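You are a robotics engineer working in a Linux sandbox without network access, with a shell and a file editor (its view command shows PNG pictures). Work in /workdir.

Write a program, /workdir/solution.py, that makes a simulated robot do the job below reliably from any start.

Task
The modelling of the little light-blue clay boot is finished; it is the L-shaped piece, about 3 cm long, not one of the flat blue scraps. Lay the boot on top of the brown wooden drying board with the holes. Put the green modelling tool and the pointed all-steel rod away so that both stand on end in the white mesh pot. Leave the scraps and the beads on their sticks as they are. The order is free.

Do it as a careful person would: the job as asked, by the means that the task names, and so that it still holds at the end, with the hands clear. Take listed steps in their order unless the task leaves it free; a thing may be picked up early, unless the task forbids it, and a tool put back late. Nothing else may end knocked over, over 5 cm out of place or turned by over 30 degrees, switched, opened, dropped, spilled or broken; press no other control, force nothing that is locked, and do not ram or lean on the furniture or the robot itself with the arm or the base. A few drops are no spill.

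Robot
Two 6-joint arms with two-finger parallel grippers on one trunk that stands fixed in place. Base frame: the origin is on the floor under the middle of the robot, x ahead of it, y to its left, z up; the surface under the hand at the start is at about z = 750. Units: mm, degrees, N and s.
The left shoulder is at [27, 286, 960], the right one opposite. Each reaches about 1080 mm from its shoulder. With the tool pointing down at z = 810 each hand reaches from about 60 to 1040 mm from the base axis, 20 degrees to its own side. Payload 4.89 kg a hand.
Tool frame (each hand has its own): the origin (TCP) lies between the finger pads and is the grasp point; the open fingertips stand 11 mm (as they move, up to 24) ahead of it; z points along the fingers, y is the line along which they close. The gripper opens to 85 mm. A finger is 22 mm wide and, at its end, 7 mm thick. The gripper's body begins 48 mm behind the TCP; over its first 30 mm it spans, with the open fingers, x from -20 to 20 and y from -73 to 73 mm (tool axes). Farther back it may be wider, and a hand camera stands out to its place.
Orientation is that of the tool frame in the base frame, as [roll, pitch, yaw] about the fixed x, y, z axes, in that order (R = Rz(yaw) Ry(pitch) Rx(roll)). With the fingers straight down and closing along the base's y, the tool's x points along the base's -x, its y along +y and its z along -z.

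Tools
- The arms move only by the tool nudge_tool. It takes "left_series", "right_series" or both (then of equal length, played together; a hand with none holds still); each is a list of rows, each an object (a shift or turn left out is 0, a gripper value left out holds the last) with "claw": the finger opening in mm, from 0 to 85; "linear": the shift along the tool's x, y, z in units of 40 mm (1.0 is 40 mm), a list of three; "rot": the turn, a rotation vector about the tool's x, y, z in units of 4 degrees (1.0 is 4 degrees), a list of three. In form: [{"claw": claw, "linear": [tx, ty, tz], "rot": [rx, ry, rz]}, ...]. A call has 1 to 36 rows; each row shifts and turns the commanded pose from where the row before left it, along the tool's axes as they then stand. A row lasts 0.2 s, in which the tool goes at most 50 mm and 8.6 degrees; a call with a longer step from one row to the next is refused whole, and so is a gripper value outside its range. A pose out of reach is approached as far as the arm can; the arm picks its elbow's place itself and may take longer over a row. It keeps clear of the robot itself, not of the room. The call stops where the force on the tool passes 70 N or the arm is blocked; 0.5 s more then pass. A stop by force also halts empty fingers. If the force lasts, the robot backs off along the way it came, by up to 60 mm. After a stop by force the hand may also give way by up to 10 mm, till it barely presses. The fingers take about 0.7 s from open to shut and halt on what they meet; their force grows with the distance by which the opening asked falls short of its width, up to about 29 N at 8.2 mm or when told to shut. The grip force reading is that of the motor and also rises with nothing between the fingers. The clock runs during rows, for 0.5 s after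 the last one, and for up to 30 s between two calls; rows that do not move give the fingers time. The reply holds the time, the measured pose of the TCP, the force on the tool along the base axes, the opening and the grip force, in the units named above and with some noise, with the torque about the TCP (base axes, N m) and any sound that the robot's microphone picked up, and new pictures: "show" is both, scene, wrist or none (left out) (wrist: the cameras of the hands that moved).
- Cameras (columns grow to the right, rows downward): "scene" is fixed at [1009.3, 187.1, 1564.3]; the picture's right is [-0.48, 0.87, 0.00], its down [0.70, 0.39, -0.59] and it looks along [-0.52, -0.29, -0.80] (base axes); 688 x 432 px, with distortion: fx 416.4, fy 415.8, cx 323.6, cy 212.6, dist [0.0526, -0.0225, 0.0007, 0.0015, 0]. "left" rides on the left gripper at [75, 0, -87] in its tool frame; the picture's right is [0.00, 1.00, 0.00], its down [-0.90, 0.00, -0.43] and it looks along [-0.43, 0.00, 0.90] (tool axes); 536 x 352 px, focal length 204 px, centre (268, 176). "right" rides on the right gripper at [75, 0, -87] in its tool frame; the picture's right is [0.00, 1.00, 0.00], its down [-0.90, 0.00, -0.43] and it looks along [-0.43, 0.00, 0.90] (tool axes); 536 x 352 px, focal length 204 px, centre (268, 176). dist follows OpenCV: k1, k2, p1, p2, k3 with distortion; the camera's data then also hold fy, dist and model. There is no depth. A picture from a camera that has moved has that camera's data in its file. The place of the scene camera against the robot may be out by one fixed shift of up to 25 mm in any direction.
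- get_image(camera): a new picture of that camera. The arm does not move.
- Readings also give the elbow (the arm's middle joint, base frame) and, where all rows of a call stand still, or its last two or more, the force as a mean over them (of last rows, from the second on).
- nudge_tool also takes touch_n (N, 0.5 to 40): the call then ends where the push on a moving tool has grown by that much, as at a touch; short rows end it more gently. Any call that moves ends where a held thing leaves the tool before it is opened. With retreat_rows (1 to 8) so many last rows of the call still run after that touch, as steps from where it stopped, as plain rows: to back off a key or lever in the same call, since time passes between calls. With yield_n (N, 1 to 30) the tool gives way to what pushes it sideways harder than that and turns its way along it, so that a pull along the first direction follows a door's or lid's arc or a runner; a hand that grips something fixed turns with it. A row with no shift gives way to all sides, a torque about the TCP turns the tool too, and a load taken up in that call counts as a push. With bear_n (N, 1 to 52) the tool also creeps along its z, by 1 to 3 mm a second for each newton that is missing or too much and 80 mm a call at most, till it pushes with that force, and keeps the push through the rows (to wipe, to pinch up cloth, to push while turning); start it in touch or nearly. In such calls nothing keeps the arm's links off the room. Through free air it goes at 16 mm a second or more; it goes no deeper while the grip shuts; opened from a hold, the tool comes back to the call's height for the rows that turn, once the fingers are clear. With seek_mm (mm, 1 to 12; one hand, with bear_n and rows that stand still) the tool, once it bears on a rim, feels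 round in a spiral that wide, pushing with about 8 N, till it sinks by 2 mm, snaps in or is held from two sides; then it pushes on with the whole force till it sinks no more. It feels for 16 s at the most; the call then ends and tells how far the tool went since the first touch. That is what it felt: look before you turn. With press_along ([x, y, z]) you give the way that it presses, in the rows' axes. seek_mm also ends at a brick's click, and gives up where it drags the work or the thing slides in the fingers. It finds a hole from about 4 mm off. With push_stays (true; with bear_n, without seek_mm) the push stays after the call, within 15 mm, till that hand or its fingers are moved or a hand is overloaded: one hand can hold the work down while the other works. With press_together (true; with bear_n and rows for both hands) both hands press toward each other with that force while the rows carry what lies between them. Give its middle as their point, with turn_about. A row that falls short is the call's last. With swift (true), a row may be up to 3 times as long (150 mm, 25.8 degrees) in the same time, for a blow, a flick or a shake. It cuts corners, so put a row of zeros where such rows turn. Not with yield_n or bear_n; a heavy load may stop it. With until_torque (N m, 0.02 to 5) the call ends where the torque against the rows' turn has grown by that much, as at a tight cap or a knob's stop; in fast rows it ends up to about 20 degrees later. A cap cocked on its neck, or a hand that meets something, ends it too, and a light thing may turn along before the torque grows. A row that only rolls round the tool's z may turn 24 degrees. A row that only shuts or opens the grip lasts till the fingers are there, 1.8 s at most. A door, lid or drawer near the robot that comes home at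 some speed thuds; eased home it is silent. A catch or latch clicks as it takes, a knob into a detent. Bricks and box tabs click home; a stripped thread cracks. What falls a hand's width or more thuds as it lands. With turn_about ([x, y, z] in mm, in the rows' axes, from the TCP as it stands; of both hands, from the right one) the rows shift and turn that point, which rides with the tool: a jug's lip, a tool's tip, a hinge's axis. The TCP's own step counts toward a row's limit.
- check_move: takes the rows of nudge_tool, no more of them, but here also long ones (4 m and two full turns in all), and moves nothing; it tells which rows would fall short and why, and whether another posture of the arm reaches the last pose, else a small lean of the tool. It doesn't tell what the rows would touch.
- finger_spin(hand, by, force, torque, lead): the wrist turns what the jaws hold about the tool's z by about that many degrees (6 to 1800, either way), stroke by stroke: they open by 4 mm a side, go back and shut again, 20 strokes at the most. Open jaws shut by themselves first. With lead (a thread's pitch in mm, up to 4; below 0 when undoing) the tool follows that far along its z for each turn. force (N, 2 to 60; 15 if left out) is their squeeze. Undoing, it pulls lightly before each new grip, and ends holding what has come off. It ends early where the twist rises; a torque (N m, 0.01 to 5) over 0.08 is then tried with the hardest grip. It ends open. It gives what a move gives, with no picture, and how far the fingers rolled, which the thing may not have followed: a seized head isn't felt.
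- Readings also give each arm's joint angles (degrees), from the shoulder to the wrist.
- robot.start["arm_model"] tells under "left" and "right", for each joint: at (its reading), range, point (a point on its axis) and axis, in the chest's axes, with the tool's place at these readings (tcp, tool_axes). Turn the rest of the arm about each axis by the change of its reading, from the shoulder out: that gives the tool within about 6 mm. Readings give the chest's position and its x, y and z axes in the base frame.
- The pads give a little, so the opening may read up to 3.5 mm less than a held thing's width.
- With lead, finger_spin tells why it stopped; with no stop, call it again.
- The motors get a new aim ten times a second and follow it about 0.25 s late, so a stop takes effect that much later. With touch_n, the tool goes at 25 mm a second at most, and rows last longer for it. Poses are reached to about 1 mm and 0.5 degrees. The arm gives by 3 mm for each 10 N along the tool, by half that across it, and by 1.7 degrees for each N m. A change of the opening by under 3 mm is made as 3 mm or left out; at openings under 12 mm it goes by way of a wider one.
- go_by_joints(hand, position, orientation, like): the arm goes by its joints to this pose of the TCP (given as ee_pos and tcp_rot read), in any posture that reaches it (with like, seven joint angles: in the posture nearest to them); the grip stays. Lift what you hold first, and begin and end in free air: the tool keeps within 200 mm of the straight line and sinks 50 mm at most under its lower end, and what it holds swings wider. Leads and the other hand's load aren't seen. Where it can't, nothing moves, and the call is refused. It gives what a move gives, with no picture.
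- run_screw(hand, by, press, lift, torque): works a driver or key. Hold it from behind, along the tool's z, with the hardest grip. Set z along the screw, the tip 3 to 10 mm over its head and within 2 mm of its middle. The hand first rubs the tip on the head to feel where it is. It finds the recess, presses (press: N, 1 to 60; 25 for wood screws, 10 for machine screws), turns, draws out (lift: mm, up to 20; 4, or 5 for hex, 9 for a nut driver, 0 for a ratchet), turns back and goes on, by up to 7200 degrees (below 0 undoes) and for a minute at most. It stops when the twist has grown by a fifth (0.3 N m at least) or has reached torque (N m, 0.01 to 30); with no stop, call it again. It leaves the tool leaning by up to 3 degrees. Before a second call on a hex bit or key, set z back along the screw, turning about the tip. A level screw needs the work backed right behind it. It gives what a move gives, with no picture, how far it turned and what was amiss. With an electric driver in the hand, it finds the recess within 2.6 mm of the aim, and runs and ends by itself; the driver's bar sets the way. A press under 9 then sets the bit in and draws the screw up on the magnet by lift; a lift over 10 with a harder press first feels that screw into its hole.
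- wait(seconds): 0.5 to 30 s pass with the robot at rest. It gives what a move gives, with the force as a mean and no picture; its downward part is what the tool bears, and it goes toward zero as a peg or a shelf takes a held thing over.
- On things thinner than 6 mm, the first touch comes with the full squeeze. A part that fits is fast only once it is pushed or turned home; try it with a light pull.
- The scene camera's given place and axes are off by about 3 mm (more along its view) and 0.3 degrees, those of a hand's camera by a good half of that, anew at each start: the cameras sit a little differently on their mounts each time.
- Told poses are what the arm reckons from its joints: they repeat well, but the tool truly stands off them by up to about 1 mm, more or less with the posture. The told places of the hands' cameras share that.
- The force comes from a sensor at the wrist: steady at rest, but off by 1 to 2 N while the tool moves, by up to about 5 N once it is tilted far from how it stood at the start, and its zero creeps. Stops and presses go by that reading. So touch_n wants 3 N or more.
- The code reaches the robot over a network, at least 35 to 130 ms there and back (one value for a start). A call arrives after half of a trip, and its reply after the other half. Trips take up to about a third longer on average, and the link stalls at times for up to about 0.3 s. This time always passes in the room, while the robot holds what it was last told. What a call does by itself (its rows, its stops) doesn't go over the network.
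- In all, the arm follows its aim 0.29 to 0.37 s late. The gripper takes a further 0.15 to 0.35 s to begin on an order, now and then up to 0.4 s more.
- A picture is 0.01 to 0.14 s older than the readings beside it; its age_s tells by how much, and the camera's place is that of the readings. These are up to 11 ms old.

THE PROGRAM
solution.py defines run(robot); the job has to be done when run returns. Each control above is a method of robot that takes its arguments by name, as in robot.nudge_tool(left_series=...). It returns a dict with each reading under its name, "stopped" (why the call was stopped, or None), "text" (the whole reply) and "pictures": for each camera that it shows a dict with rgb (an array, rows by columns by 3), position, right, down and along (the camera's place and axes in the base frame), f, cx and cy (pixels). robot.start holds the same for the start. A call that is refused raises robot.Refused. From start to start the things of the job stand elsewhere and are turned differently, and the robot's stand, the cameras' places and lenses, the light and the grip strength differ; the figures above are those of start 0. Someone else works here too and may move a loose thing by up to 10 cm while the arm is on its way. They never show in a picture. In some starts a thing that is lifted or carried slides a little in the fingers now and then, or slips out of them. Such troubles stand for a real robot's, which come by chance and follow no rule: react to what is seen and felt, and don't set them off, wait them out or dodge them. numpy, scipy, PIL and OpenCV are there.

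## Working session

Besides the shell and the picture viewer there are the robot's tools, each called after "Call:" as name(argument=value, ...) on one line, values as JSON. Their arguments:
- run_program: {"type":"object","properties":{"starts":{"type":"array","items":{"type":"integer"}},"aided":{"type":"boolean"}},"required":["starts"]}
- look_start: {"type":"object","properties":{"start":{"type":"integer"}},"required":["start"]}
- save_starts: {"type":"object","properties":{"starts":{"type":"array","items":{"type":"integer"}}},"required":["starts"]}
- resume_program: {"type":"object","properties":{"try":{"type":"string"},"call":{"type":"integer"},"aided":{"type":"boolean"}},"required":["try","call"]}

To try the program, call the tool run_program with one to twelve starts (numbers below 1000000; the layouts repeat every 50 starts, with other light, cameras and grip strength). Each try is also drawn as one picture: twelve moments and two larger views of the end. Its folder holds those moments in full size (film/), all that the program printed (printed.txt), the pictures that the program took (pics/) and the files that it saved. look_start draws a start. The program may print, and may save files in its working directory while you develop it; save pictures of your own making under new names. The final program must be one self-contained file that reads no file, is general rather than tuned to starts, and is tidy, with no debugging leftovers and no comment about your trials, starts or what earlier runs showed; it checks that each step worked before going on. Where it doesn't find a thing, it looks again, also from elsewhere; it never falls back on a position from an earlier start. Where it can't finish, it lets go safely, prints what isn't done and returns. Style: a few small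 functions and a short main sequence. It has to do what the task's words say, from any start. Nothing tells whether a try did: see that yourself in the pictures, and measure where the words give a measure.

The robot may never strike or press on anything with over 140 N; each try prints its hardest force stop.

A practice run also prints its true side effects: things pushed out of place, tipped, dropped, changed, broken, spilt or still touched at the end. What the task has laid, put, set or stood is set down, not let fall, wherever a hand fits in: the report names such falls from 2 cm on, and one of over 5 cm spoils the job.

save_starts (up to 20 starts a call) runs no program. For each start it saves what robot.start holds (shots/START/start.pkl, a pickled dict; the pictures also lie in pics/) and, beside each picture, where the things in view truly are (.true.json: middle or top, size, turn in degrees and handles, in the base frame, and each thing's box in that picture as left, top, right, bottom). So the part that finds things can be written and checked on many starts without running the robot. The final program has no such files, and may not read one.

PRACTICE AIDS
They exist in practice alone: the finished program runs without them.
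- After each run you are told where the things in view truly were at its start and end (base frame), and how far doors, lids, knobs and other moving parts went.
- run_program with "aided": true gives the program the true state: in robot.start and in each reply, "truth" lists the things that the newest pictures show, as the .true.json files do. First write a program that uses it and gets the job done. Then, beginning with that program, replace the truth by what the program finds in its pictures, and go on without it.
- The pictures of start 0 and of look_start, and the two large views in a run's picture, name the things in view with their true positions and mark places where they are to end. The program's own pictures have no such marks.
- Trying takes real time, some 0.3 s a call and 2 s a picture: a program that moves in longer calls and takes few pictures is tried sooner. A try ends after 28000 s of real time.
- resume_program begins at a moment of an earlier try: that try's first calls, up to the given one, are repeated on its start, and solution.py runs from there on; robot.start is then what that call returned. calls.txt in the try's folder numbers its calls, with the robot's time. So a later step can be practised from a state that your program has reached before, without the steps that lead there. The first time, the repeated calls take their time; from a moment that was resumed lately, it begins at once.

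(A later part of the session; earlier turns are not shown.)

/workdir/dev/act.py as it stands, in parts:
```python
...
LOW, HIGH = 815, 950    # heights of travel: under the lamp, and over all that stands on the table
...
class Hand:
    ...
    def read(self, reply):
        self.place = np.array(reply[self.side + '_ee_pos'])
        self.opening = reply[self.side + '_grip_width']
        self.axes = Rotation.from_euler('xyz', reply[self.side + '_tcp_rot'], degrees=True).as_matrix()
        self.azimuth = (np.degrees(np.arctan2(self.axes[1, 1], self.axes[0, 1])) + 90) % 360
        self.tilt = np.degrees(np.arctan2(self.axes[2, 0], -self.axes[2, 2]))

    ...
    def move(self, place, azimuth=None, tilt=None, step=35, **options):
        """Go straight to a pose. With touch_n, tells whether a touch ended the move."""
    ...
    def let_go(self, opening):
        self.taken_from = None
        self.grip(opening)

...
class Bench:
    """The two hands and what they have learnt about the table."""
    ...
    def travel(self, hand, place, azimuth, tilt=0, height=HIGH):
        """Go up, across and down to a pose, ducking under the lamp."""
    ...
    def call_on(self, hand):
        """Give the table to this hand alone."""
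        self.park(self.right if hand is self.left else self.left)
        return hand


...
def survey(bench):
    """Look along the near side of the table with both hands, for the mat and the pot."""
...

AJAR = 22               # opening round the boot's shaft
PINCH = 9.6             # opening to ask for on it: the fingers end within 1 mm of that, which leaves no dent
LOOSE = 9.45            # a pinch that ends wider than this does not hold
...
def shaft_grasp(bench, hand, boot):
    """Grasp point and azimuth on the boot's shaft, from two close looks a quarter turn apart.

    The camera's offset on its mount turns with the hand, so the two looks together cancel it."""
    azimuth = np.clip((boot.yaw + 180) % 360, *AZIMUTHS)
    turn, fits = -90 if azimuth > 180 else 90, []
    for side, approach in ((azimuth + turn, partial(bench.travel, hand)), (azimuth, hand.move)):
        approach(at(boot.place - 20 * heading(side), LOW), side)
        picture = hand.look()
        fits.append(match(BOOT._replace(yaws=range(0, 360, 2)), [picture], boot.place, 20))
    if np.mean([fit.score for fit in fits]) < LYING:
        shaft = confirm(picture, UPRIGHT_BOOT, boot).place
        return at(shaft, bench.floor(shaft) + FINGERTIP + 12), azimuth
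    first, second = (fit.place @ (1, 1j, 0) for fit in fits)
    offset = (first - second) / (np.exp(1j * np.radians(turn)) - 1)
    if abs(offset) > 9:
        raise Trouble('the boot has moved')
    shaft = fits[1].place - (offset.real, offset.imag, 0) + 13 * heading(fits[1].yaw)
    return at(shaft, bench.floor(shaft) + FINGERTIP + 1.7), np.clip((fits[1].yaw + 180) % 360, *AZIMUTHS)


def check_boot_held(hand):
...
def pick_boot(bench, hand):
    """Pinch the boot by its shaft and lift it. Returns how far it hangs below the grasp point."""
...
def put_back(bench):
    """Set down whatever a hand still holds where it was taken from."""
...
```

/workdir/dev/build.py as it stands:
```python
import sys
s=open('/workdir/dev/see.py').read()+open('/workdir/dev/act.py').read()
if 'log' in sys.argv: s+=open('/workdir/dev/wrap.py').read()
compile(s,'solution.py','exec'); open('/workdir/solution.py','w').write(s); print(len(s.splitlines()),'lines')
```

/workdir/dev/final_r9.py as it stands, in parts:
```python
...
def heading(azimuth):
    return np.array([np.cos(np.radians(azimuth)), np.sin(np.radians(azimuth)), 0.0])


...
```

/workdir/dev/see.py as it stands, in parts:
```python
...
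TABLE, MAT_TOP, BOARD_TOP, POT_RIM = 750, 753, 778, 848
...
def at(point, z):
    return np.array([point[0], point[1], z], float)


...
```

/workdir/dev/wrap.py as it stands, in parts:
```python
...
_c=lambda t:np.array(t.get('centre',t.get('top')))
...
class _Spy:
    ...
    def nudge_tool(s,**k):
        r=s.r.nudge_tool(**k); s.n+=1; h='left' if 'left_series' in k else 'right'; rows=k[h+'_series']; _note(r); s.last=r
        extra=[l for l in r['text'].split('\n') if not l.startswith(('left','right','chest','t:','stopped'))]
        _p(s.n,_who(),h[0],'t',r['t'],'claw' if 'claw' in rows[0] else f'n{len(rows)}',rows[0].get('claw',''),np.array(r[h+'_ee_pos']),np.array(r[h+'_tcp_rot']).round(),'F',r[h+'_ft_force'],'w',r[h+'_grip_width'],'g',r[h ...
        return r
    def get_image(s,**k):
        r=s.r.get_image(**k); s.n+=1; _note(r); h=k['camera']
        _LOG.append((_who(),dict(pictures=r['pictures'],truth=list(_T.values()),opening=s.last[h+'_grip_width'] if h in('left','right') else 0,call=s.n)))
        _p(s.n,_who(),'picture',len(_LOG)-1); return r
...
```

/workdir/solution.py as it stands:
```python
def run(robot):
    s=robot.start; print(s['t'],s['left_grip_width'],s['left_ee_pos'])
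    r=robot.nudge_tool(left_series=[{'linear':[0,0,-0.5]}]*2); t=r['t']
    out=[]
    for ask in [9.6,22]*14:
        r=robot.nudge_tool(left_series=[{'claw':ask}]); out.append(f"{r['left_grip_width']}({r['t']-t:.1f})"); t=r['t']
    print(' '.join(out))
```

Call:
resume_program(try="025_start46833", call=26)

```text
start 46833: the program ran to its end; ended at 84 s after 29 calls; force stops 0; side effects: none; picture: runs/030_start46833/film.png
truly, at the start (base frame, mm): creased clay boot middle [653.0, -28.0, 758.0]; wooden drying board middle [768.0, 106.0, 765.0], turned -108.0 degrees; green modelling tool middle [583.0, -78.0, 756.0], turned 37.0 degrees; pot top [448.0, 47.0, 754.0], turned -94.0 degrees; steel detail rod middle [644.0, -120.0, 756.0], turned 36.0 degrees; blue clay tub lid middle [745.0, 285.0, 792.0], turned -98.0 degrees; beige clay bead middle [786.0, 138.0, 837.0], turned -108.0 degrees; black clay ball middle [638.0, 275.0, 765.0]; blue clay tub middle [745.0, 285.0, 772.0], turned -98.0 degrees; lamp head middle [752.0, -140.0, 1115.0], turned to 15.0 degrees (shut 0.0, open 30.0); pink clay ball middle [630.0, 345.0, 768.0]; white clay tub lid middle [750.0, 390.0, 792.0], turned -90.0 degrees; tablet next key middle [657.0, -318.0, 852.0], slid to -0.0 (shut 0.0, open 1.0); pink clay bead middle [770.0, 92.0, 837.0], turned -108.0 degrees; blue clay ball middle [565.0, 285.0, 769.0]; tablet back key middle [645.0, -306.0, 827.0], slid to -0.0 (shut 0.0, open 1.0)
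truly, at the end (base frame, mm): creased clay boot middle [653.0, -28.0, 758.0]; wooden drying board middle [768.0, 106.0, 765.0], turned -108.0 degrees; green modelling tool middle [583.0, -78.0, 756.0], turned 37.0 degrees; pot top [448.0, 47.0, 754.0], turned -94.0 degrees; steel detail rod middle [644.0, -120.0, 756.0], turned 36.0 degrees; clay trimming middle [674.0, -42.0, 754.0], turned -90.0 degrees; clay trimming middle [636.0, 2.0, 753.0], turned -90.0 degrees; grey craft mat middle [665.0, -49.0, 751.0], turned -90.0 degrees; clay trimming middle [651.0, -59.0, 753.0], turned -90.0 degrees; oval clay offcut middle [698.0, 14.0, 755.0]; big clay offcut middle [652.0, -77.0, 755.0]; clay trimming middle [722.0, 28.0, 753.0], turned -90.0 degrees; pointed clay offcut middle [585.0, 21.0, 755.0]; pink clay bead middle [770.0, 92.0, 837.0], turned -108.0 degrees; pink bead stick middle [771.0, 92.0, 796.0], turned -108.0 degrees; clay trimming middle [549.0, 80.0, 754.0], turned -90.0 degrees
truly, parts that move: lamp head turns from 0 (shut) to 30 (open) degrees: 15 at the start, 15 to 15 on the way, 15 at the end; tablet next key slides from 0 (shut) to 1 (open) mm: -0 at the start, -0 to -0 on the way, -0 at the end; tablet back key slides from 0 (shut) to 1 (open) mm: -0 at the start, -0 to -0 on the way, -0 at the end
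44.8 22.3 [661.7, -17.4, 778.2]
8.7(1.4) 21.7(1.4) 9.3(1.4) 22.3(1.4) 8.7(1.4) 21.7(1.3) 9.6(1.4) 21.7(1.4) 9.3(1.4) 22.3(1.4) 8.7(1.3) 21.7(1.4) 9.3(1.4) 22.3(1.4) 8.7(1.4) 21.7(1.3) 9.6(1.4) 22.3(1.4) 9.3(1.4) 22.0(1.2) 9.9(1.3) 22.0(1.4) 9.9(1.4) 22.0(1.4) 9.9(1.4) 22.0(1.4) 9.9(1.3) 22.0(1.4)
```

```bash
cd /workdir; for f in runs/019*/exp.txt; do echo $f; cut -c1-150 $f; done; python dev/summ.py 022 | grep -E "==|grasp"; python dev/summ.py 017 | grep -E "==|grasp|pinch"; ls runs | grep -E "^018"
```

```text
runs/019_start11/exp.txt
0 w 8.8 al 14.1 lat 4.9 z 778 az 214 ok pic 6 z 758.0
1 w 8.8 al 14.7 lat 5.5 z 779 az 244 ok pic 11 z 758.0
2 w 10.3 al 14.4 lat 5.2 z 778 az 170 | w 8.8 al 14.6 lat 6.3 z 778 az 178 ok pic 18 z 758.0
3 w 9.2 al 14.2 lat 4.3 z 779 az 254 ok pic 23 z 758.0
4 w 9.2 al 15.3 lat 4.6 z 779 az 282 ok pic 28 z 758.0
5 w 9.2 al 14.6 lat 5.6 z 779 az 218 ok pic 33 z 758.0
6 w 8.8 al 13.9 lat 4.0 z 779 az 214 ok pic 38 z 758.0
7 w 9.2 al 13.4 lat 5.1 z 779 az 150 ok pic 43 z 758.0
8 w 8.8 al 14.0 lat 4.4 z 778 az 170 ok pic 48 z 758.0
9 w 9.2 al 14.8 lat 5.1 z 778 az 192 ok pic 53 z 758.0
10 w 8.8 al 14.8 lat 4.6 z 779 az 222 ok pic 58 z 758.0
11 w 10.3 al 14.4 lat 4.7 z 778 az 200 | w 8.8 al 14.5 lat 6.0 z 779 az 200 ok pic 65 z 758.0
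runs/019_start15/exp.txt
0 w 10.3 al 14.9 lat 3.9 z 779 az 214 | w 9.1 al 15.5 lat 3.7 z 778 az 214 ok pic 8 z 758.0
1 w 10.1 al 15.4 lat 4.1 z 779 az 192 | w 8.9 al 16.0 lat 4.4 z 778 az 192 ok pic 15 z 758.0
2 w 9.1 al 15.7 lat 5.6 z 779 az 184 ok pic 20 z 758.0
3 w 9.1 al 13.6 lat 7.1 z 779 az 116 ok pic 25 z 758.0
4 w 8.9 al 13.9 lat 5.7 z 779 az 102 ok pic 30 z 758.0
5 w 9.1 al 13.1 lat 5.3 z 779 az 94 ok pic 35 z 758.0
6 w 8.9 al 14.4 lat 5.5 z 779 az 122 ok pic 40 z 758.0
7 w 8.9 al 13.7 lat 4.9 z 779 az 62 ok pic 45 z 758.0
8 w 8.9 al 13.2 lat 3.7 z 778 az 32 ok pic 50 z 758.0
9 w 8.9 al 12.8 lat 3.8 z 778 az 38 ok pic 55 z 758.0
10 w 9.1 al 14.6 lat 5.5 z 779 az 128 ok pic 60 z 758.0
11 w 9.1 al 12.9 lat 4.6 z 779 az 80 ok pic 65 z 758.0
runs/019_start29/exp.txt
0 w 9.9 al 14.1 lat 5.4 z 778 az 214 | w 9.1 al 15.2 lat 4.6 z 778 az 216 ok pic 8 z 758.0
1 w 8.8 al 13.0 lat 4.0 z 779 az 256 ok pic 13 z 758.0
2 w 8.8 al 14.0 lat 3.7 z 778 az 198 ok pic 18 z 758.0
3 w 8.8 al 13.8 lat 4.6 z 779 az 164 ok pic 23 z 758.0
4 w 8.8 al 14.3 lat 4.5 z 779 az 78 ok pic 28 z 758.0
5 w 9.1 al 15.2 lat 3.9 z 779 az 102 ok pic 33 z 758.0
6 w 8.8 al 14.4 lat 4.7 z 779 az 154 ok pic 38 z 758.0
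7 w 9.1 al 14.0 lat 3.2 z 778 az 116 ok pic 43 z 758.0
8 w 8.8 al 14.1 lat 4.9 z 778 az 180 ok pic 48 z 758.0
9 w 9.1 al 14.2 lat 4.5 z 778 az 164 ok pic 53 z 758.0
10 w 9.1 al 14.4 lat 4.5 z 778 az 136 ok pic 58 z 758.0
11 w 8.8 al 14.2 lat 4.3 z 778 az 80 ok pic 63 z 758.0
runs/019_start6/exp.txt
0 w 8.7 al 13.3 lat 4.4 z 779 az 214 ok pic 6 z 758.0
1 w 8.7 al 14.1 lat 5.2 z 779 az 136 ok pic 11 z 758.0
2 w 8.7 al 15.6 lat 4.6 z 779 az 54 ok pic 16 z 758.0
3 w 9.9 al 14.2 lat 3.8 z 779 az 34 | w 9.3 al 14.4 lat 4.2 z 778 az 34 ok pic 23 z 758.0
4 w 9.9 al 14.7 lat 3.3 z 778 az 98 | w 8.7 al 13.6 lat 3.6 z 778 az 98 ok pic 30 z 758.0
5 w 8.7 al 14.2 lat 4.1 z 778 az 62 ok pic 35 z 758.0
6 w 9.3 al 13.9 lat 3.7 z 778 az 34 ok pic 40 z 758.0
7 w 9.3 al 14.8 lat 3.4 z 779 az 34 ok pic 45 z 758.0
8 w 8.7 al 15.0 lat 4.7 z 779 az 28 ok pic 50 z 758.0
9 w 8.7 al 14.6 lat 3.6 z 778 az 72 ok pic 55 z 758.0
10 w 8.7 al 14.4 lat 3.2 z 779 az 60 ok pic 60 z 758.0
11 w 9.3 al 14.2 lat 4.5 z 778 az 26 ok pic 65 z 758.0
== 022_start14
  grasp along 13.9 lat 4.3 z 778.3
== 022_start16
  grasp along 13.4 lat 6.5 z 778.6
== 022_start18
  grasp along 13.7 lat 4.5 z 778.7
== 022_start19
  grasp along 14.6 lat 4.7 z 778.3
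== 022_start20
  grasp along 13.3 lat 5.1 z 779.2
== 022_start21
  grasp along 13.1 lat 5.9 z 778.6
== 022_start22
  grasp along 12.9 lat 4.0 z 778.5
== 022_start23
  grasp along 13.5 lat 4.0 z 779.6
== 022_start24
  grasp along 12.4 lat 5.2 z 778.7
== 022_start25
  grasp along 14.0 lat 5.3 z 778.3
== 022_start27
  grasp along 14.1 lat 5.1 z 778.7
== 022_start28
  grasp along 13.5 lat 4.6 z 778.4
== 017_start1
  pinch 8.4
  grasp along 15.5 lat 5.6 z 778.0
== 017_start10
  pinch 8.3
  grasp along 15.3 lat 5.4 z 778.6
== 017_start11
  pinch 8.4
  grasp along 16.7 lat 6.3 z 778.6
== 017_start13
  pinch 8.8
  grasp along 15.1 lat 5.7 z 778.3
== 017_start2
  pinch 8.4
  grasp along 14.4 lat 5.5 z 778.3
== 017_start3
  pinch 8.4
  grasp along 15.4 lat 4.6 z 778.2
== 017_start4
  pinch 8.3
  grasp along 15.2 lat 4.9 z 778.5
== 017_start6
  pinch 8.1 8.1
  grasp along 1.3 lat 3.6 z 789.0
== 017_start7
  pinch 8.9
  grasp along 15.4 lat 3.2 z 779.2
== 017_start9
  pinch 8.4
  grasp along 15.7 lat 4.4 z 779.1
018_start11
018_start15
018_start29
018_start6
```

```bash
cd /workdir && cat > /tmp/probe.py <<'E'
import sys
dx,dy,dz=map(float,sys.argv[1:4])
open('/workdir/solution.py','w').write(f'''def run(robot):
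    r=robot.nudge_tool(left_series=[{{'linear':[{dx/40},{dy/40},{dz/40}]}}]); t=r['t']
    robot.get_image(camera='left')
    r=robot.nudge_tool(left_series=[{{'claw':9.6}}]); print('RES',r['left_ee_pos'],r['left_grip_width'],r['left_gripper_force'],round(r['t']-t,1))
    robot.get_image(camera='left')
    r=robot.nudge_tool(left_series=[{{'linear':[0,0,-0.2]}}]*4)
    robot.get_image(camera='left')
''')
E
python /tmp/probe.py -1.5 0 0
```

```text
(no output)
```

Call:
resume_program(try="025_start46833", call=26)

```text
start 46833: the program ran to its end; ended at 49 s after 6 calls; force stops 0; side effects: none; picture: runs/031_start46833/film.png
truly, at the start (base frame, mm): creased clay boot middle [653.0, -28.0, 758.0]; wooden drying board middle [768.0, 106.0, 765.0], turned -108.0 degrees; green modelling tool middle [583.0, -78.0, 756.0], turned 37.0 degrees; pot top [448.0, 47.0, 754.0], turned -94.0 degrees; steel detail rod middle [644.0, -120.0, 756.0], turned 36.0 degrees; blue clay tub lid middle [745.0, 285.0, 792.0], turned -98.0 degrees; beige clay bead middle [786.0, 138.0, 837.0], turned -108.0 degrees; black clay ball middle [638.0, 275.0, 765.0]; blue clay tub middle [745.0, 285.0, 772.0], turned -98.0 degrees; lamp head middle [752.0, -140.0, 1115.0], turned to 15.0 degrees (shut 0.0, open 30.0); pink clay ball middle [630.0, 345.0, 768.0]; white clay tub lid middle [750.0, 390.0, 792.0], turned -90.0 degrees; tablet next key middle [657.0, -318.0, 852.0], slid to -0.0 (shut 0.0, open 1.0); pink clay bead middle [770.0, 92.0, 837.0], turned -108.0 degrees; blue clay ball middle [565.0, 285.0, 769.0]; tablet back key middle [645.0, -306.0, 827.0], slid to -0.0 (shut 0.0, open 1.0)
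truly, at the end (base frame, mm): creased clay boot middle [653.0, -28.0, 758.0]; wooden drying board middle [768.0, 106.0, 765.0], turned -108.0 degrees; green modelling tool middle [583.0, -78.0, 756.0], turned 37.0 degrees; pot top [448.0, 47.0, 754.0], turned -94.0 degrees; steel detail rod middle [644.0, -120.0, 756.0], turned 36.0 degrees; clay trimming middle [674.0, -42.0, 754.0], turned -90.0 degrees; grey craft mat middle [665.0, -49.0, 751.0], turned -90.0 degrees; clay trimming middle [702.0, -32.0, 754.0], turned -90.0 degrees; clay trimming middle [651.0, -59.0, 753.0], turned -90.0 degrees; oval clay offcut middle [698.0, 14.0, 755.0]; big clay offcut middle [652.0, -77.0, 755.0]; pointed clay offcut middle [585.0, 21.0, 755.0]; pink bead stick middle [771.0, 92.0, 796.0], turned -108.0 degrees; pink clay bead middle [770.0, 92.0, 837.0], turned -108.0 degrees; clay trimming middle [549.0, 80.0, 754.0], turned -90.0 degrees; clay trimming middle [570.0, 120.0, 753.0], turned -90.0 degrees
truly, parts that move: lamp head turns from 0 (shut) to 30 (open) degrees: 15 at the start, 15 to 15 on the way, 15 at the end; tablet next key slides from 0 (shut) to 1 (open) mm: -0 at the start, -0 to -0 on the way, -0 at the end; tablet back key slides from 0 (shut) to 1 (open) mm: -0 at the start, -0 to -0 on the way, -0 at the end
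RES [663.4, -16.1, 778.2] 10.5 0.1 1.6
```

```bash
cd /workdir && python /tmp/probe.py 0 0 0
```

```text
(no output)
```

Call:
resume_program(try="025_start46833", call=26)

```text
start 46833: the program ran to its end; ended at 50 s after 6 calls; force stops 0; side effects: none; picture: runs/032_start46833/film.png
truly, at the start (base frame, mm): creased clay boot middle [653.0, -28.0, 758.0]; wooden drying board middle [768.0, 106.0, 765.0], turned -108.0 degrees; green modelling tool middle [583.0, -78.0, 756.0], turned 37.0 degrees; pot top [448.0, 47.0, 754.0], turned -94.0 degrees; steel detail rod middle [644.0, -120.0, 756.0], turned 36.0 degrees; blue clay tub lid middle [745.0, 285.0, 792.0], turned -98.0 degrees; beige clay bead middle [786.0, 138.0, 837.0], turned -108.0 degrees; black clay ball middle [638.0, 275.0, 765.0]; blue clay tub middle [745.0, 285.0, 772.0], turned -98.0 degrees; lamp head middle [752.0, -140.0, 1115.0], turned to 15.0 degrees (shut 0.0, open 30.0); pink clay ball middle [630.0, 345.0, 768.0]; white clay tub lid middle [750.0, 390.0, 792.0], turned -90.0 degrees; tablet next key middle [657.0, -318.0, 852.0], slid to -0.0 (shut 0.0, open 1.0); pink clay bead middle [770.0, 92.0, 837.0], turned -108.0 degrees; blue clay ball middle [565.0, 285.0, 769.0]; tablet back key middle [645.0, -306.0, 827.0], slid to -0.0 (shut 0.0, open 1.0)
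truly, at the end (base frame, mm): creased clay boot middle [653.0, -28.0, 759.0]; wooden drying board middle [768.0, 106.0, 765.0], turned -108.0 degrees; green modelling tool middle [583.0, -78.0, 756.0], turned 37.0 degrees; pot top [448.0, 47.0, 754.0], turned -94.0 degrees; steel detail rod middle [644.0, -120.0, 756.0], turned 36.0 degrees; clay trimming middle [674.0, -42.0, 754.0], turned -90.0 degrees; grey craft mat middle [665.0, -49.0, 751.0], turned -90.0 degrees; clay trimming middle [702.0, -32.0, 754.0], turned -90.0 degrees; clay trimming middle [651.0, -59.0, 753.0], turned -90.0 degrees; oval clay offcut middle [698.0, 14.0, 755.0]; big clay offcut middle [652.0, -77.0, 755.0]; pointed clay offcut middle [585.0, 21.0, 755.0]; pink bead stick middle [771.0, 92.0, 796.0], turned -108.0 degrees; pink clay bead middle [770.0, 92.0, 837.0], turned -108.0 degrees; clay trimming middle [549.0, 80.0, 754.0], turned -90.0 degrees; beige bead stick middle [787.0, 139.0, 796.0], turned -108.0 degrees
truly, parts that move: lamp head turns from 0 (shut) to 30 (open) degrees: 15 at the start, 15 to 15 on the way, 15 at the end; tablet next key slides from 0 (shut) to 1 (open) mm: -0 at the start, -0 to -0 on the way, -0 at the end; tablet back key slides from 0 (shut) to 1 (open) mm: -0 at the start, -0 to -0 on the way, -0 at the end
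RES [661.7, -17.4, 778.3] 10.5 0.1 2.4
```

```bash
cd /workdir && python /tmp/probe.py 2 0 0
```

```text
(no output)
```

Call:
resume_program(try="025_start46833", call=26)

```text
start 46833: the program ran to its end; ended at 49 s after 6 calls; force stops 0; side effects: none; picture: runs/033_start46833/film.png
truly, at the start (base frame, mm): creased clay boot middle [653.0, -28.0, 758.0]; wooden drying board middle [768.0, 106.0, 765.0], turned -108.0 degrees; green modelling tool middle [583.0, -78.0, 756.0], turned 37.0 degrees; pot top [448.0, 47.0, 754.0], turned -94.0 degrees; steel detail rod middle [644.0, -120.0, 756.0], turned 36.0 degrees; blue clay tub lid middle [745.0, 285.0, 792.0], turned -98.0 degrees; beige clay bead middle [786.0, 138.0, 837.0], turned -108.0 degrees; black clay ball middle [638.0, 275.0, 765.0]; blue clay tub middle [745.0, 285.0, 772.0], turned -98.0 degrees; lamp head middle [752.0, -140.0, 1115.0], turned to 15.0 degrees (shut 0.0, open 30.0); pink clay ball middle [630.0, 345.0, 768.0]; white clay tub lid middle [750.0, 390.0, 792.0], turned -90.0 degrees; tablet next key middle [657.0, -318.0, 852.0], slid to -0.0 (shut 0.0, open 1.0); pink clay bead middle [770.0, 92.0, 837.0], turned -108.0 degrees; blue clay ball middle [565.0, 285.0, 769.0]; tablet back key middle [645.0, -306.0, 827.0], slid to -0.0 (shut 0.0, open 1.0)
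truly, at the end (base frame, mm): creased clay boot middle [651.0, -29.0, 791.0]; wooden drying board middle [768.0, 106.0, 765.0], turned -108.0 degrees; green modelling tool middle [583.0, -78.0, 756.0], turned 37.0 degrees; pot top [448.0, 47.0, 754.0], turned -94.0 degrees; steel detail rod middle [644.0, -120.0, 756.0], turned 36.0 degrees; clay trimming middle [674.0, -42.0, 754.0], turned -90.0 degrees; grey craft mat middle [665.0, -49.0, 751.0], turned -90.0 degrees; clay trimming middle [651.0, -59.0, 753.0], turned -90.0 degrees; clay trimming middle [702.0, -32.0, 754.0], turned -90.0 degrees; oval clay offcut middle [698.0, 14.0, 755.0]; big clay offcut middle [652.0, -77.0, 755.0]; pointed clay offcut middle [585.0, 21.0, 755.0]; pink bead stick middle [771.0, 92.0, 796.0], turned -108.0 degrees; clay trimming middle [549.0, 80.0, 754.0], turned -90.0 degrees; pink clay bead middle [770.0, 92.0, 837.0], turned -108.0 degrees; pink tablet case middle [678.0, -212.0, 756.0], turned -136.0 degrees
truly, parts that move: lamp head turns from 0 (shut) to 30 (open) degrees: 15 at the start, 15 to 15 on the way, 15 at the end; tablet next key slides from 0 (shut) to 1 (open) mm: -0 at the start, -0 to -0 on the way, -0 at the end; tablet back key slides from 0 (shut) to 1 (open) mm: -0 at the start, -0 to -0 on the way, -0 at the end
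RES [660.3, -18.4, 778.2] 5.6 0.9 1.8
```

```bash
cd /workdir && cat > /tmp/v.py <<'E'
import glob,cv2,numpy as np,sys
rows=[]
for a in sys.argv[1:]:
    fs=sorted(glob.glob(f'/workdir/runs/{a}*/pics/*_left.png'))[-3:]
    tiles=[]
    for f in fs:
        im=cv2.imread(f); t=cv2.resize(im[160:240,223:313],None,fx=5,fy=5,interpolation=cv2.INTER_CUBIC); cv2.putText(t,a+' '+f[-12:-9],(5,20),0,0.7,(0,255,255),2); tiles.append(t)
    rows.append(np.hstack(tiles))
cv2.imwrite('/workdir/dev/m.png',np.vstack(rows))
E
python /tmp/v.py 031 032 033
```

```text
(no output)
```

View /workdir/dev/m.png

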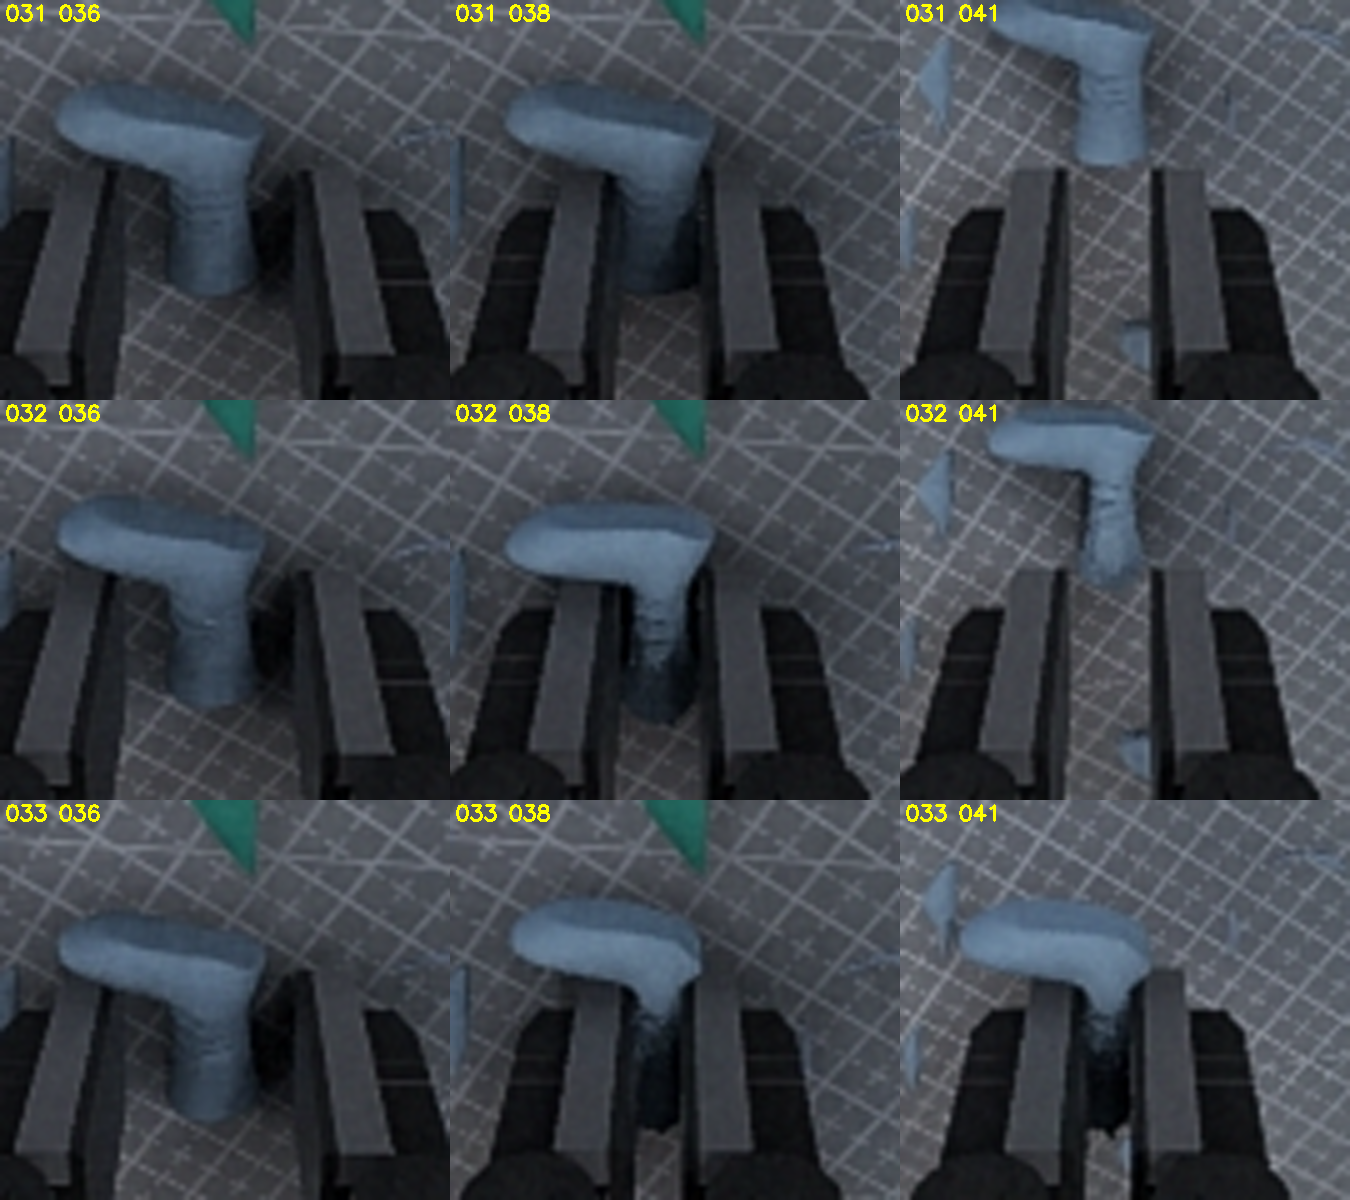

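```bash
cd /workdir && python - <<'E'
s=open('dev/act.py').read()
s=s.replace("+ 13 * heading(fits[1].yaw)","+ SHAFT * heading(fits[1].yaw)")
s=s.replace("AJAR = 22               # opening round the boot's shaft\n","SHAFT = 14.5            # grasp point along the boot's shaft: the pads stay clear of heel and instep\nAJAR = 22               # opening round the boot's shaft\n")
open('dev/act.py','w').write(s)
E
cat > dev/exp4.py <<'E'

def _exp(robot):
    global SHAFT
    out=open('exp.txt','w'); rng=np.random.default_rng(int(robot.start['left_ee_pos'][0]*10))
    bench=Bench(robot); survey(bench); hand=bench.call_on(bench.left)
    take=Hand.take; rec=[]
    def spy(self,o):
        e=self.place-_c(_T['creased clay boot']); az=self.azimuth-180; robot.get_image(camera='left'); t=robot.last['t']; w=take(self,o)
        rec.append(f'w {w} g {robot.last["left_gripper_force"]} {robot.last["t"]-t:.1f}s al {e@heading(az):.1f} lat {e@heading(az+90):.1f} az {self.azimuth:.0f} p{len(_LOG)-1}'); return w
    Hand.take=spy
    for i,SHAFT in enumerate(_OFFS):
        rec.clear()
        try:
            hang=pick_boot(bench,hand); az=np.clip(hand.azimuth+rng.uniform(-90,90),30,330)
            spot=bench.mat+(-25+rng.uniform(-12,12),80+rng.uniform(-12,12),0)
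            bench.travel(hand,at(spot,MAT_TOP+hang+12),az,height=LOW); check_boot_held(hand); p=len(_LOG)-1
            hand.move(at(spot,MAT_TOP+hang+0.3),step=3,touch_n=3); hand.let_go(AJAR)
            hand.move(at(hand.place,LOW+15),step=10)
            print(SHAFT,' | '.join(rec),'ok pic',p,'z',_c(_T['creased clay boot'])[2],file=out,flush=True)
        except Trouble as t:
            print(SHAFT,' | '.join(rec),'TROUBLE',t,'pic',len(_LOG)-1,file=out,flush=True); put_back(bench)
_run=_exp
E
python dev/build.py log && cat dev/exp4.py >> solution.py && echo "_OFFS=[14.5]*3+[15.5]*3+[16.5]*3+[17.5]*3+[19]*2" >> solution.py
```

```text
706 lines
```

Call:
run_program(starts=[46833,6,11,15,22], aided=true)

```text
start 46833: the program ran to its end; ended at 745 s after 468 calls; force stops 0; side effects: none; picture: runs/034_start46833/film.png
truly, at the start (base frame, mm): creased clay boot middle [653.0, -28.0, 758.0]; wooden drying board middle [768.0, 106.0, 765.0], turned -108.0 degrees; green modelling tool middle [583.0, -78.0, 756.0], turned 37.0 degrees; pot top [448.0, 47.0, 754.0], turned -94.0 degrees; steel detail rod middle [644.0, -120.0, 756.0], turned 36.0 degrees; blue clay tub lid middle [745.0, 285.0, 792.0], turned -98.0 degrees; beige clay bead middle [786.0, 138.0, 837.0], turned -108.0 degrees; black clay ball middle [638.0, 275.0, 765.0]; blue clay tub middle [745.0, 285.0, 772.0], turned -98.0 degrees; lamp head middle [752.0, -140.0, 1115.0], turned to 15.0 degrees (shut 0.0, open 30.0); pink clay ball middle [630.0, 345.0, 768.0]; white clay tub lid middle [750.0, 390.0, 792.0], turned -90.0 degrees; tablet next key middle [657.0, -318.0, 852.0], slid to -0.0 (shut 0.0, open 1.0); pink clay bead middle [770.0, 92.0, 837.0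], turned -108.0 degrees; blue clay ball middle [565.0, 285.0, 769.0]; tablet back key middle [645.0, -306.0, 827.0], slid to -0.0 (shut 0.0, open 1.0)
truly, at the end (base frame, mm): creased clay boot middle [639.0, 7.0, 758.0]; wooden drying board middle [768.0, 106.0, 765.0], turned -108.0 degrees; green modelling tool middle [583.0, -78.0, 756.0], turned 37.0 degrees; pot top [448.0, 47.0, 754.0], turned -94.0 degrees; steel detail rod middle [644.0, -120.0, 756.0], turned 36.0 degrees; pointed clay offcut middle [585.0, 21.0, 755.0]; oval clay offcut middle [698.0, 14.0, 755.0]; clay trimming middle [674.0, -42.0, 754.0], turned -90.0 degrees; clay trimming middle [722.0, 28.0, 753.0], turned -90.0 degrees; grey craft mat middle [665.0, -49.0, 751.0], turned -90.0 degrees; clay trimming middle [702.0, -32.0, 754.0], turned -90.0 degrees; clay trimming middle [651.0, -59.0, 753.0], turned -90.0 degrees; big clay offcut middle [652.0, -77.0, 755.0]; clay trimming middle [549.0, 80.0, 754.0], turned -90.0 degrees; pink bead stick middle [771.0, 92.0, 796.0], turned -108.0 degrees; pink clay bead middle [770.0, 92.0, 837.0], turned -108.0 degrees
truly, parts that move: lamp head turns from 0 (shut) to 30 (open) degrees: 15 at the start, 15 to 15 on the way, 15 at the end; tablet next key slides from 0 (shut) to 1 (open) mm: -0 at the start, -0 to -0 on the way, -0 at the end; tablet back key slides from 0 (shut) to 1 (open) mm: -0 at the start, -0 to -0 on the way, -0 at the end; tablet power key slides from 0 (shut) to 1 (open) mm: -0 at the start, -0 to -0 on the way, -0 at the end; tablet holder turns from 0 (shut) to -45 (open) degrees: 0.1 at the start, 0.1 to 0.1 on the way, 0.1 at the end; tablet case stand turns from 0 (shut) to -40 (open) degrees: 0 at the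 start, 0 to 0 on the way, 0 at the end; turntable plate turns from 0 (shut) to 360 (open) degrees: -0 at the start, -0 to -0 on the way, -0 at the end
trouble: the boot is not in the fingers
trouble: the boot is not in the fingers
trouble: the boot is not in the fingers

start 6: the program ran to its end; ended at 711 s after 451 calls; force stops 0; side effects: none; picture: runs/034_start6/film.png
truly, at the start (base frame, mm): creased clay boot middle [603.0, 22.0, 758.0]; wooden drying board middle [718.0, 156.0, 765.0], turned -108.0 degrees; green modelling tool middle [533.0, -28.0, 756.0], turned 37.0 degrees; pot top [254.0, 37.0, 754.0], turned -53.0 degrees; steel detail rod middle [594.0, -70.0, 756.0], turned 36.0 degrees; tablet next key middle [607.0, -268.0, 852.0], slid to -0.0 (shut 0.0, open 1.0); tablet back key middle [595.0, -256.0, 827.0], slid to -0.0 (shut 0.0, open 1.0); blue clay tub lid middle [695.0, 335.0, 792.0], turned -98.0 degrees; white clay tub lid middle [700.0, 440.0, 792.0], turned -90.0 degrees; white tablet middle [658.0, -194.0, 818.0], turned -136.0 degrees; tablet holder middle [661.0, -197.0, 817.0], turned to 0.1 degrees (shut 0.0, open -45.0); lamp head middle [702.0, -90.0, 1115.0], turned to 15.0 degrees (shut 0.0, open 30.0); black clay tub lid middle [795.0, 385.0, 792.0], turned -90.0 degrees; tablet power key middle [577.0, -237.0, 787.0], slid to -0.0 (shut 0.0, open 1.0); white clay tub middle [700.0, 440.0, 772.0], turned -90.0 degrees; pink clay ball middle [580.0, 395.0, 768.0]
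truly, at the end (base frame, mm): creased clay boot middle [596.0, 102.0, 758.0]; wooden drying board middle [718.0, 156.0, 765.0], turned -108.0 degrees; green modelling tool middle [533.0, -28.0, 756.0], turned 37.0 degrees; steel detail rod middle [594.0, -70.0, 756.0], turned 36.0 degrees; pointed clay offcut middle [535.0, 71.0, 755.0]; oval clay offcut middle [648.0, 64.0, 755.0]; clay trimming middle [499.0, 130.0, 754.0], turned -90.0 degrees; clay trimming middle [672.0, 78.0, 753.0], turned -90.0 degrees; grey craft mat middle [615.0, 1.0, 751.0], turned -90.0 degrees; clay trimming middle [520.0, 170.0, 753.0], turned -90.0 degrees; big clay offcut middle [602.0, -27.0, 755.0]; pink bead stick middle [721.0, 142.0, 796.0], turned -108.0 degrees; pink clay bead middle [720.0, 142.0, 837.0], turned -108.0 degrees; beige clay bead middle [736.0, 188.0, 837.0], turned -108.0 degrees; pink ball stylus middle [809.0, 59.0, 755.0], turned -85.0 degrees; black clay ball middle [588.0, 325.0, 765.0]
truly, parts that move: tablet next key slides from 0 (shut) to 1 (open) mm: -0 at the start, -0 to -0 on the way, -0 at the end; tablet back key slides from 0 (shut) to 1 (open) mm: -0 at the start, -0 to -0 on the way, -0 at the end; tablet holder turns from 0 (shut) to -45 (open) degrees: 0.1 at the start, 0.1 to 0.1 on the way, 0.1 at the end; lamp head turns from 0 (shut) to 30 (open) degrees: 15 at the start, 15 to 15 on the way, 15 at the end; tablet power key slides from 0 (shut) to 1 (open) mm: -0 at the start, -0 to -0 on the way, -0 at the end; tablet case stand turns from 0 (shut) to -40 (open) degrees: 0 at the start, 0 to 0 on the way, 0 at the end; turntable plate turns from 0 (shut) to 360 (open) degrees: -0 at the start, -0 to -0 on the way, -0 at the end
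trouble: the boot is not in the fingers
trouble: the boot is not in the fingers
trouble: the boot is not in the fingers

start 11: the program ran to its end; ended at 729 s after 445 calls; force stops 0; side effects: none; picture: runs/034_start11/film.png
truly, at the start (base frame, mm): creased clay boot middle [653.0, -28.0, 758.0]; wooden drying board middle [768.0, 106.0, 765.0], turned -108.0 degrees; green modelling tool middle [583.0, -78.0, 756.0], turned 37.0 degrees; pot top [367.0, -312.0, 754.0], turned -15.0 degrees; steel detail rod middle [644.0, -120.0, 756.0], turned 36.0 degrees; pink clay bead middle [770.0, 92.0, 837.0], turned -108.0 degrees; beige clay bead middle [786.0, 138.0, 837.0], turned -108.0 degrees; tablet next key middle [657.0, -318.0, 852.0], slid to -0.0 (shut 0.0, open 1.0); tablet back key middle [645.0, -306.0, 827.0], slid to -0.0 (shut 0.0, open 1.0); bead bowl middle [540.0, -340.0, 767.0], turned -90.0 degrees; pink bead stick middle [771.0, 92.0, 796.0], turned -108.0 degrees; beige bead stick middle [787.0, 139.0, 796.0], turned -108.0 degrees; brush pot middle [367.0, -312.0, 799.0], turned -15.0 degrees; blue clay tub lid middle [745.0, 285.0, 792.0], turned -98.0 degrees; large display base middle [600.0, -460.0, 802.0], turned -90.0 degrees; black clay ball middle [638.0, 275.0, 765.0]
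truly, at the end (base frame, mm): creased clay boot middle [626.0, 38.0, 758.0]; wooden drying board middle [768.0, 106.0, 765.0], turned -108.0 degrees; green modelling tool middle [583.0, -78.0, 756.0], turned 37.0 degrees; steel detail rod middle [644.0, -120.0, 756.0], turned 36.0 degrees; pointed clay offcut middle [585.0, 21.0, 755.0]; oval clay offcut middle [698.0, 14.0, 755.0]; clay trimming middle [722.0, 28.0, 753.0], turned -90.0 degrees; clay trimming middle [674.0, -41.0, 754.0], turned -90.0 degrees; clay trimming middle [549.0, 80.0, 754.0], turned -90.0 degrees; grey craft mat middle [665.0, -49.0, 751.0], turned -90.0 degrees; clay trimming middle [702.0, -31.0, 754.0], turned -90.0 degrees; clay trimming middle [651.0, -59.0, 753.0], turned -90.0 degrees; big clay offcut middle [652.0, -77.0, 755.0]; pink bead stick middle [771.0, 92.0, 796.0], turned -108.0 degrees; pink clay bead middle [770.0, 92.0, 837.0], turned -108.0 degrees; beige clay bead middle [786.0, 138.0, 837.0], turned -108.0 degrees
truly, parts that move: tablet next key slides from 0 (shut) to 1 (open) mm: -0 at the start, -0 to -0 on the way, -0 at the end; tablet back key slides from 0 (shut) to 1 (open) mm: -0 at the start, -0 to -0 on the way, -0 at the end; turntable plate turns from 0 (shut) to 360 (open) degrees: -0 at the start, -0 to -0 on the way, -0 at the end; tablet holder turns from 0 (shut) to -45 (open) degrees: 0.1 at the start, 0.1 to 0.1 on the way, 0.1 at the end; tablet case stand turns from 0 (shut) to -40 (open) degrees: 0 at the start, 0 to 0 on the way, 0 at the end; lamp head turns from 0 (shut) to 30 (open) degrees: 15 at the start, 15 to 15 on the way, 15 at the end; tablet power key slides from 0 (shut) to 1 (open) mm: -0 at the start, -0 to -0 on the way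, -0 at the end
trouble: the boot is not in the fingers
trouble: the boot is not in the fingers
trouble: the boot is not in the fingers
trouble: the boot is not in the fingers
trouble: the boot is not in the fingers
trouble: the boot is not in the fingers

start 15: the program ran to its end; ended at 590 s after 374 calls; force stops 0; side effects: none; picture: runs/034_start15/film.png
truly, at the start (base frame, mm): creased clay boot middle [603.0, 122.0, 758.0]; wooden drying board middle [718.0, 256.0, 765.0], turned -108.0 degrees; green modelling tool middle [533.0, 72.0, 756.0], turned 37.0 degrees; steel detail rod middle [594.0, 30.0, 756.0], turned 36.0 degrees; tablet next key middle [607.0, -168.0, 852.0], slid to -0.0 (shut 0.0, open 1.0); tablet back key middle [595.0, -156.0, 827.0], slid to -0.0 (shut 0.0, open 1.0); white tablet middle [658.0, -94.0, 818.0], turned -136.0 degrees; tablet holder middle [661.0, -97.0, 817.0], turned to 0.1 degrees (shut 0.0, open -45.0); pink clay bead middle [720.0, 242.0, 837.0], turned -108.0 degrees; beige clay bead middle [736.0, 288.0, 837.0], turned -108.0 degrees; tablet case stand middle [674.0, -111.0, 794.0], turned to 0.0 degrees (shut 0.0, open -40.0); lamp head middle [702.0, 10.0, 1115.0], turned to 15.0 degrees (shut 0.0, open 30.0); tablet power key middle [577.0, -137.0, 787.0], slid to -0.0 (shut 0.0, open 1.0); pink bead stick middle [721.0, 242.0, 796.0], turned -108.0 degrees; beige bead stick middle [737.0, 289.0, 796.0], turned -108.0 degrees; rinse glass middle [715.0, -275.0, 792.0], turned -90.0 degrees
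truly, at the end (base frame, mm): creased clay boot middle [572.0, 200.0, 758.0]; wooden drying board middle [718.0, 256.0, 765.0], turned -108.0 degrees; green modelling tool middle [533.0, 72.0, 756.0], turned 37.0 degrees; steel detail rod middle [594.0, 30.0, 756.0], turned 36.0 degrees; pointed clay offcut middle [535.0, 171.0, 755.0]; oval clay offcut middle [648.0, 164.0, 755.0]; clay trimming middle [499.0, 230.0, 754.0], turned -90.0 degrees; clay trimming middle [624.0, 108.0, 754.0], turned -90.0 degrees; grey craft mat middle [615.0, 101.0, 751.0], turned -90.0 degrees; clay trimming middle [652.0, 118.0, 754.0], turned -90.0 degrees; clay trimming middle [601.0, 91.0, 753.0], turned -90.0 degrees; big clay offcut middle [602.0, 73.0, 755.0]; pink bead stick middle [721.0, 242.0, 796.0], turned -108.0 degrees; pink clay bead middle [720.0, 242.0, 837.0], turned -108.0 degrees; beige clay bead middle [736.0, 288.0, 837.0], turned -108.0 degrees; black clay ball middle [588.0, 425.0, 765.0]
truly, parts that move: tablet next key slides from 0 (shut) to 1 (open) mm: -0 at the start, -0 to -0 on the way, -0 at the end; tablet back key slides from 0 (shut) to 1 (open) mm: -0 at the start, -0 to -0 on the way, -0 at the end; tablet holder turns from 0 (shut) to -45 (open) degrees: 0.1 at the start, 0.1 to 0.1 on the way, 0.1 at the end; tablet case stand turns from 0 (shut) to -40 (open) degrees: 0 at the start, 0 to 0 on the way, 0 at the end; lamp head turns from 0 (shut) to 30 (open) degrees: 15 at the start, 15 to 15 on the way, 15 at the end; tablet power key slides from 0 (shut) to 1 (open) mm: -0 at the start, -0 to -0 on the way, -0 at the end; turntable plate turns from 0 (shut) to 360 (open) degrees: -0 at the start, -0 to -0 on the way, -0 at the end
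trouble: the boot is not in the fingers
trouble: the boot is not in the fingers
trouble: the boot is not in the fingers
trouble: the boot is not in the fingers
trouble: the boot is not in the fingers
trouble: the boot is not in the fingers
trouble: the boot is not in the fingers
trouble: the boot is not in the fingers

start 22: the program ran to its end; ended at 554 s after 299 calls; force stops 0; side effects: none; picture: runs/034_start22/film.png
truly, at the start (base frame, mm): creased clay boot middle [703.0, -78.0, 758.0]; wooden drying board middle [818.0, 56.0, 765.0], turned -108.0 degrees; green modelling tool middle [633.0, -128.0, 756.0], turned 37.0 degrees; pot top [393.0, -494.0, 754.0], turned 50.0 degrees; steel detail rod middle [694.0, -170.0, 756.0], turned 36.0 degrees; large display base middle [650.0, -510.0, 802.0], turned -90.0 degrees; turntable plate middle [650.0, -510.0, 791.0], turned to -0.0 degrees (shut 0.0, open 360.0); pink clay bead middle [820.0, 42.0, 837.0], turned -108.0 degrees; brush pot middle [393.0, -494.0, 799.0], turned 50.0 degrees; beige clay bead middle [836.0, 88.0, 837.0], turned -108.0 degrees; bead bowl middle [590.0, -390.0, 767.0], turned -90.0 degrees; pointed clay offcut middle [635.0, -29.0, 755.0]; tablet next key middle [707.0, -368.0, 852.0], slid to -0.0 (shut 0.0, open 1.0); modelling turntable middle [650.0, -510.0, 766.0], turned -90.0 degrees; pink bead stick middle [821.0, 42.0, 796.0], turned -108.0 degrees; tablet back key middle [695.0, -356.0, 827.0], slid to -0.0 (shut 0.0, open 1.0)
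truly, at the end (base frame, mm): creased clay boot middle [707.0, -19.0, 758.0]; wooden drying board middle [818.0, 56.0, 765.0], turned -108.0 degrees; green modelling tool middle [633.0, -128.0, 756.0], turned 37.0 degrees; pot top [393.0, -494.0, 754.0], turned 50.0 degrees; steel detail rod middle [694.0, -170.0, 756.0], turned 36.0 degrees; pointed clay offcut middle [635.0, -29.0, 755.0]; oval clay offcut middle [748.0, -36.0, 755.0]; clay trimming middle [772.0, -22.0, 753.0], turned -90.0 degrees; clay trimming middle [724.0, -92.0, 754.0], turned -90.0 degrees; grey craft mat middle [715.0, -99.0, 751.0], turned -90.0 degrees; clay trimming middle [752.0, -82.0, 754.0], turned -90.0 degrees; clay trimming middle [599.0, 30.0, 754.0], turned -90.0 degrees; clay trimming middle [701.0, -109.0, 753.0], turned -90.0 degrees; big clay offcut middle [702.0, -127.0, 755.0]; pink bead stick middle [821.0, 42.0, 796.0], turned -108.0 degrees; pink clay bead middle [820.0, 42.0, 837.0], turned -108.0 degrees
truly, parts that move: turntable plate turns from 0 (shut) to 360 (open) degrees: -0 at the start, -0 to -0 on the way, -0 at the end; tablet next key slides from 0 (shut) to 1 (open) mm: -0 at the start, -0 to -0 on the way, -0 at the end; tablet back key slides from 0 (shut) to 1 (open) mm: -0 at the start, -0 to -0 on the way, -0 at the end; tablet power key slides from 0 (shut) to 1 (open) mm: -0 at the start, -0 to -0 on the way, -0 at the end; tablet holder turns from 0 (shut) to -45 (open) degrees: 0.1 at the start, 0.1 to 0.1 on the way, 0.1 at the end; tablet case stand turns from 0 (shut) to -40 (open) degrees: 0 at the start, 0 to 0 on the way, 0 at the end
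trouble: the arm does not reach
trouble: the arm does not reach
trouble: the arm does not reach
trouble: the arm does not reach
trouble: the arm does not reach
trouble: the arm does not reach
trouble: the arm does not reach
trouble: the arm does not reach
trouble: the arm does not reach
trouble: the arm does not reach
```

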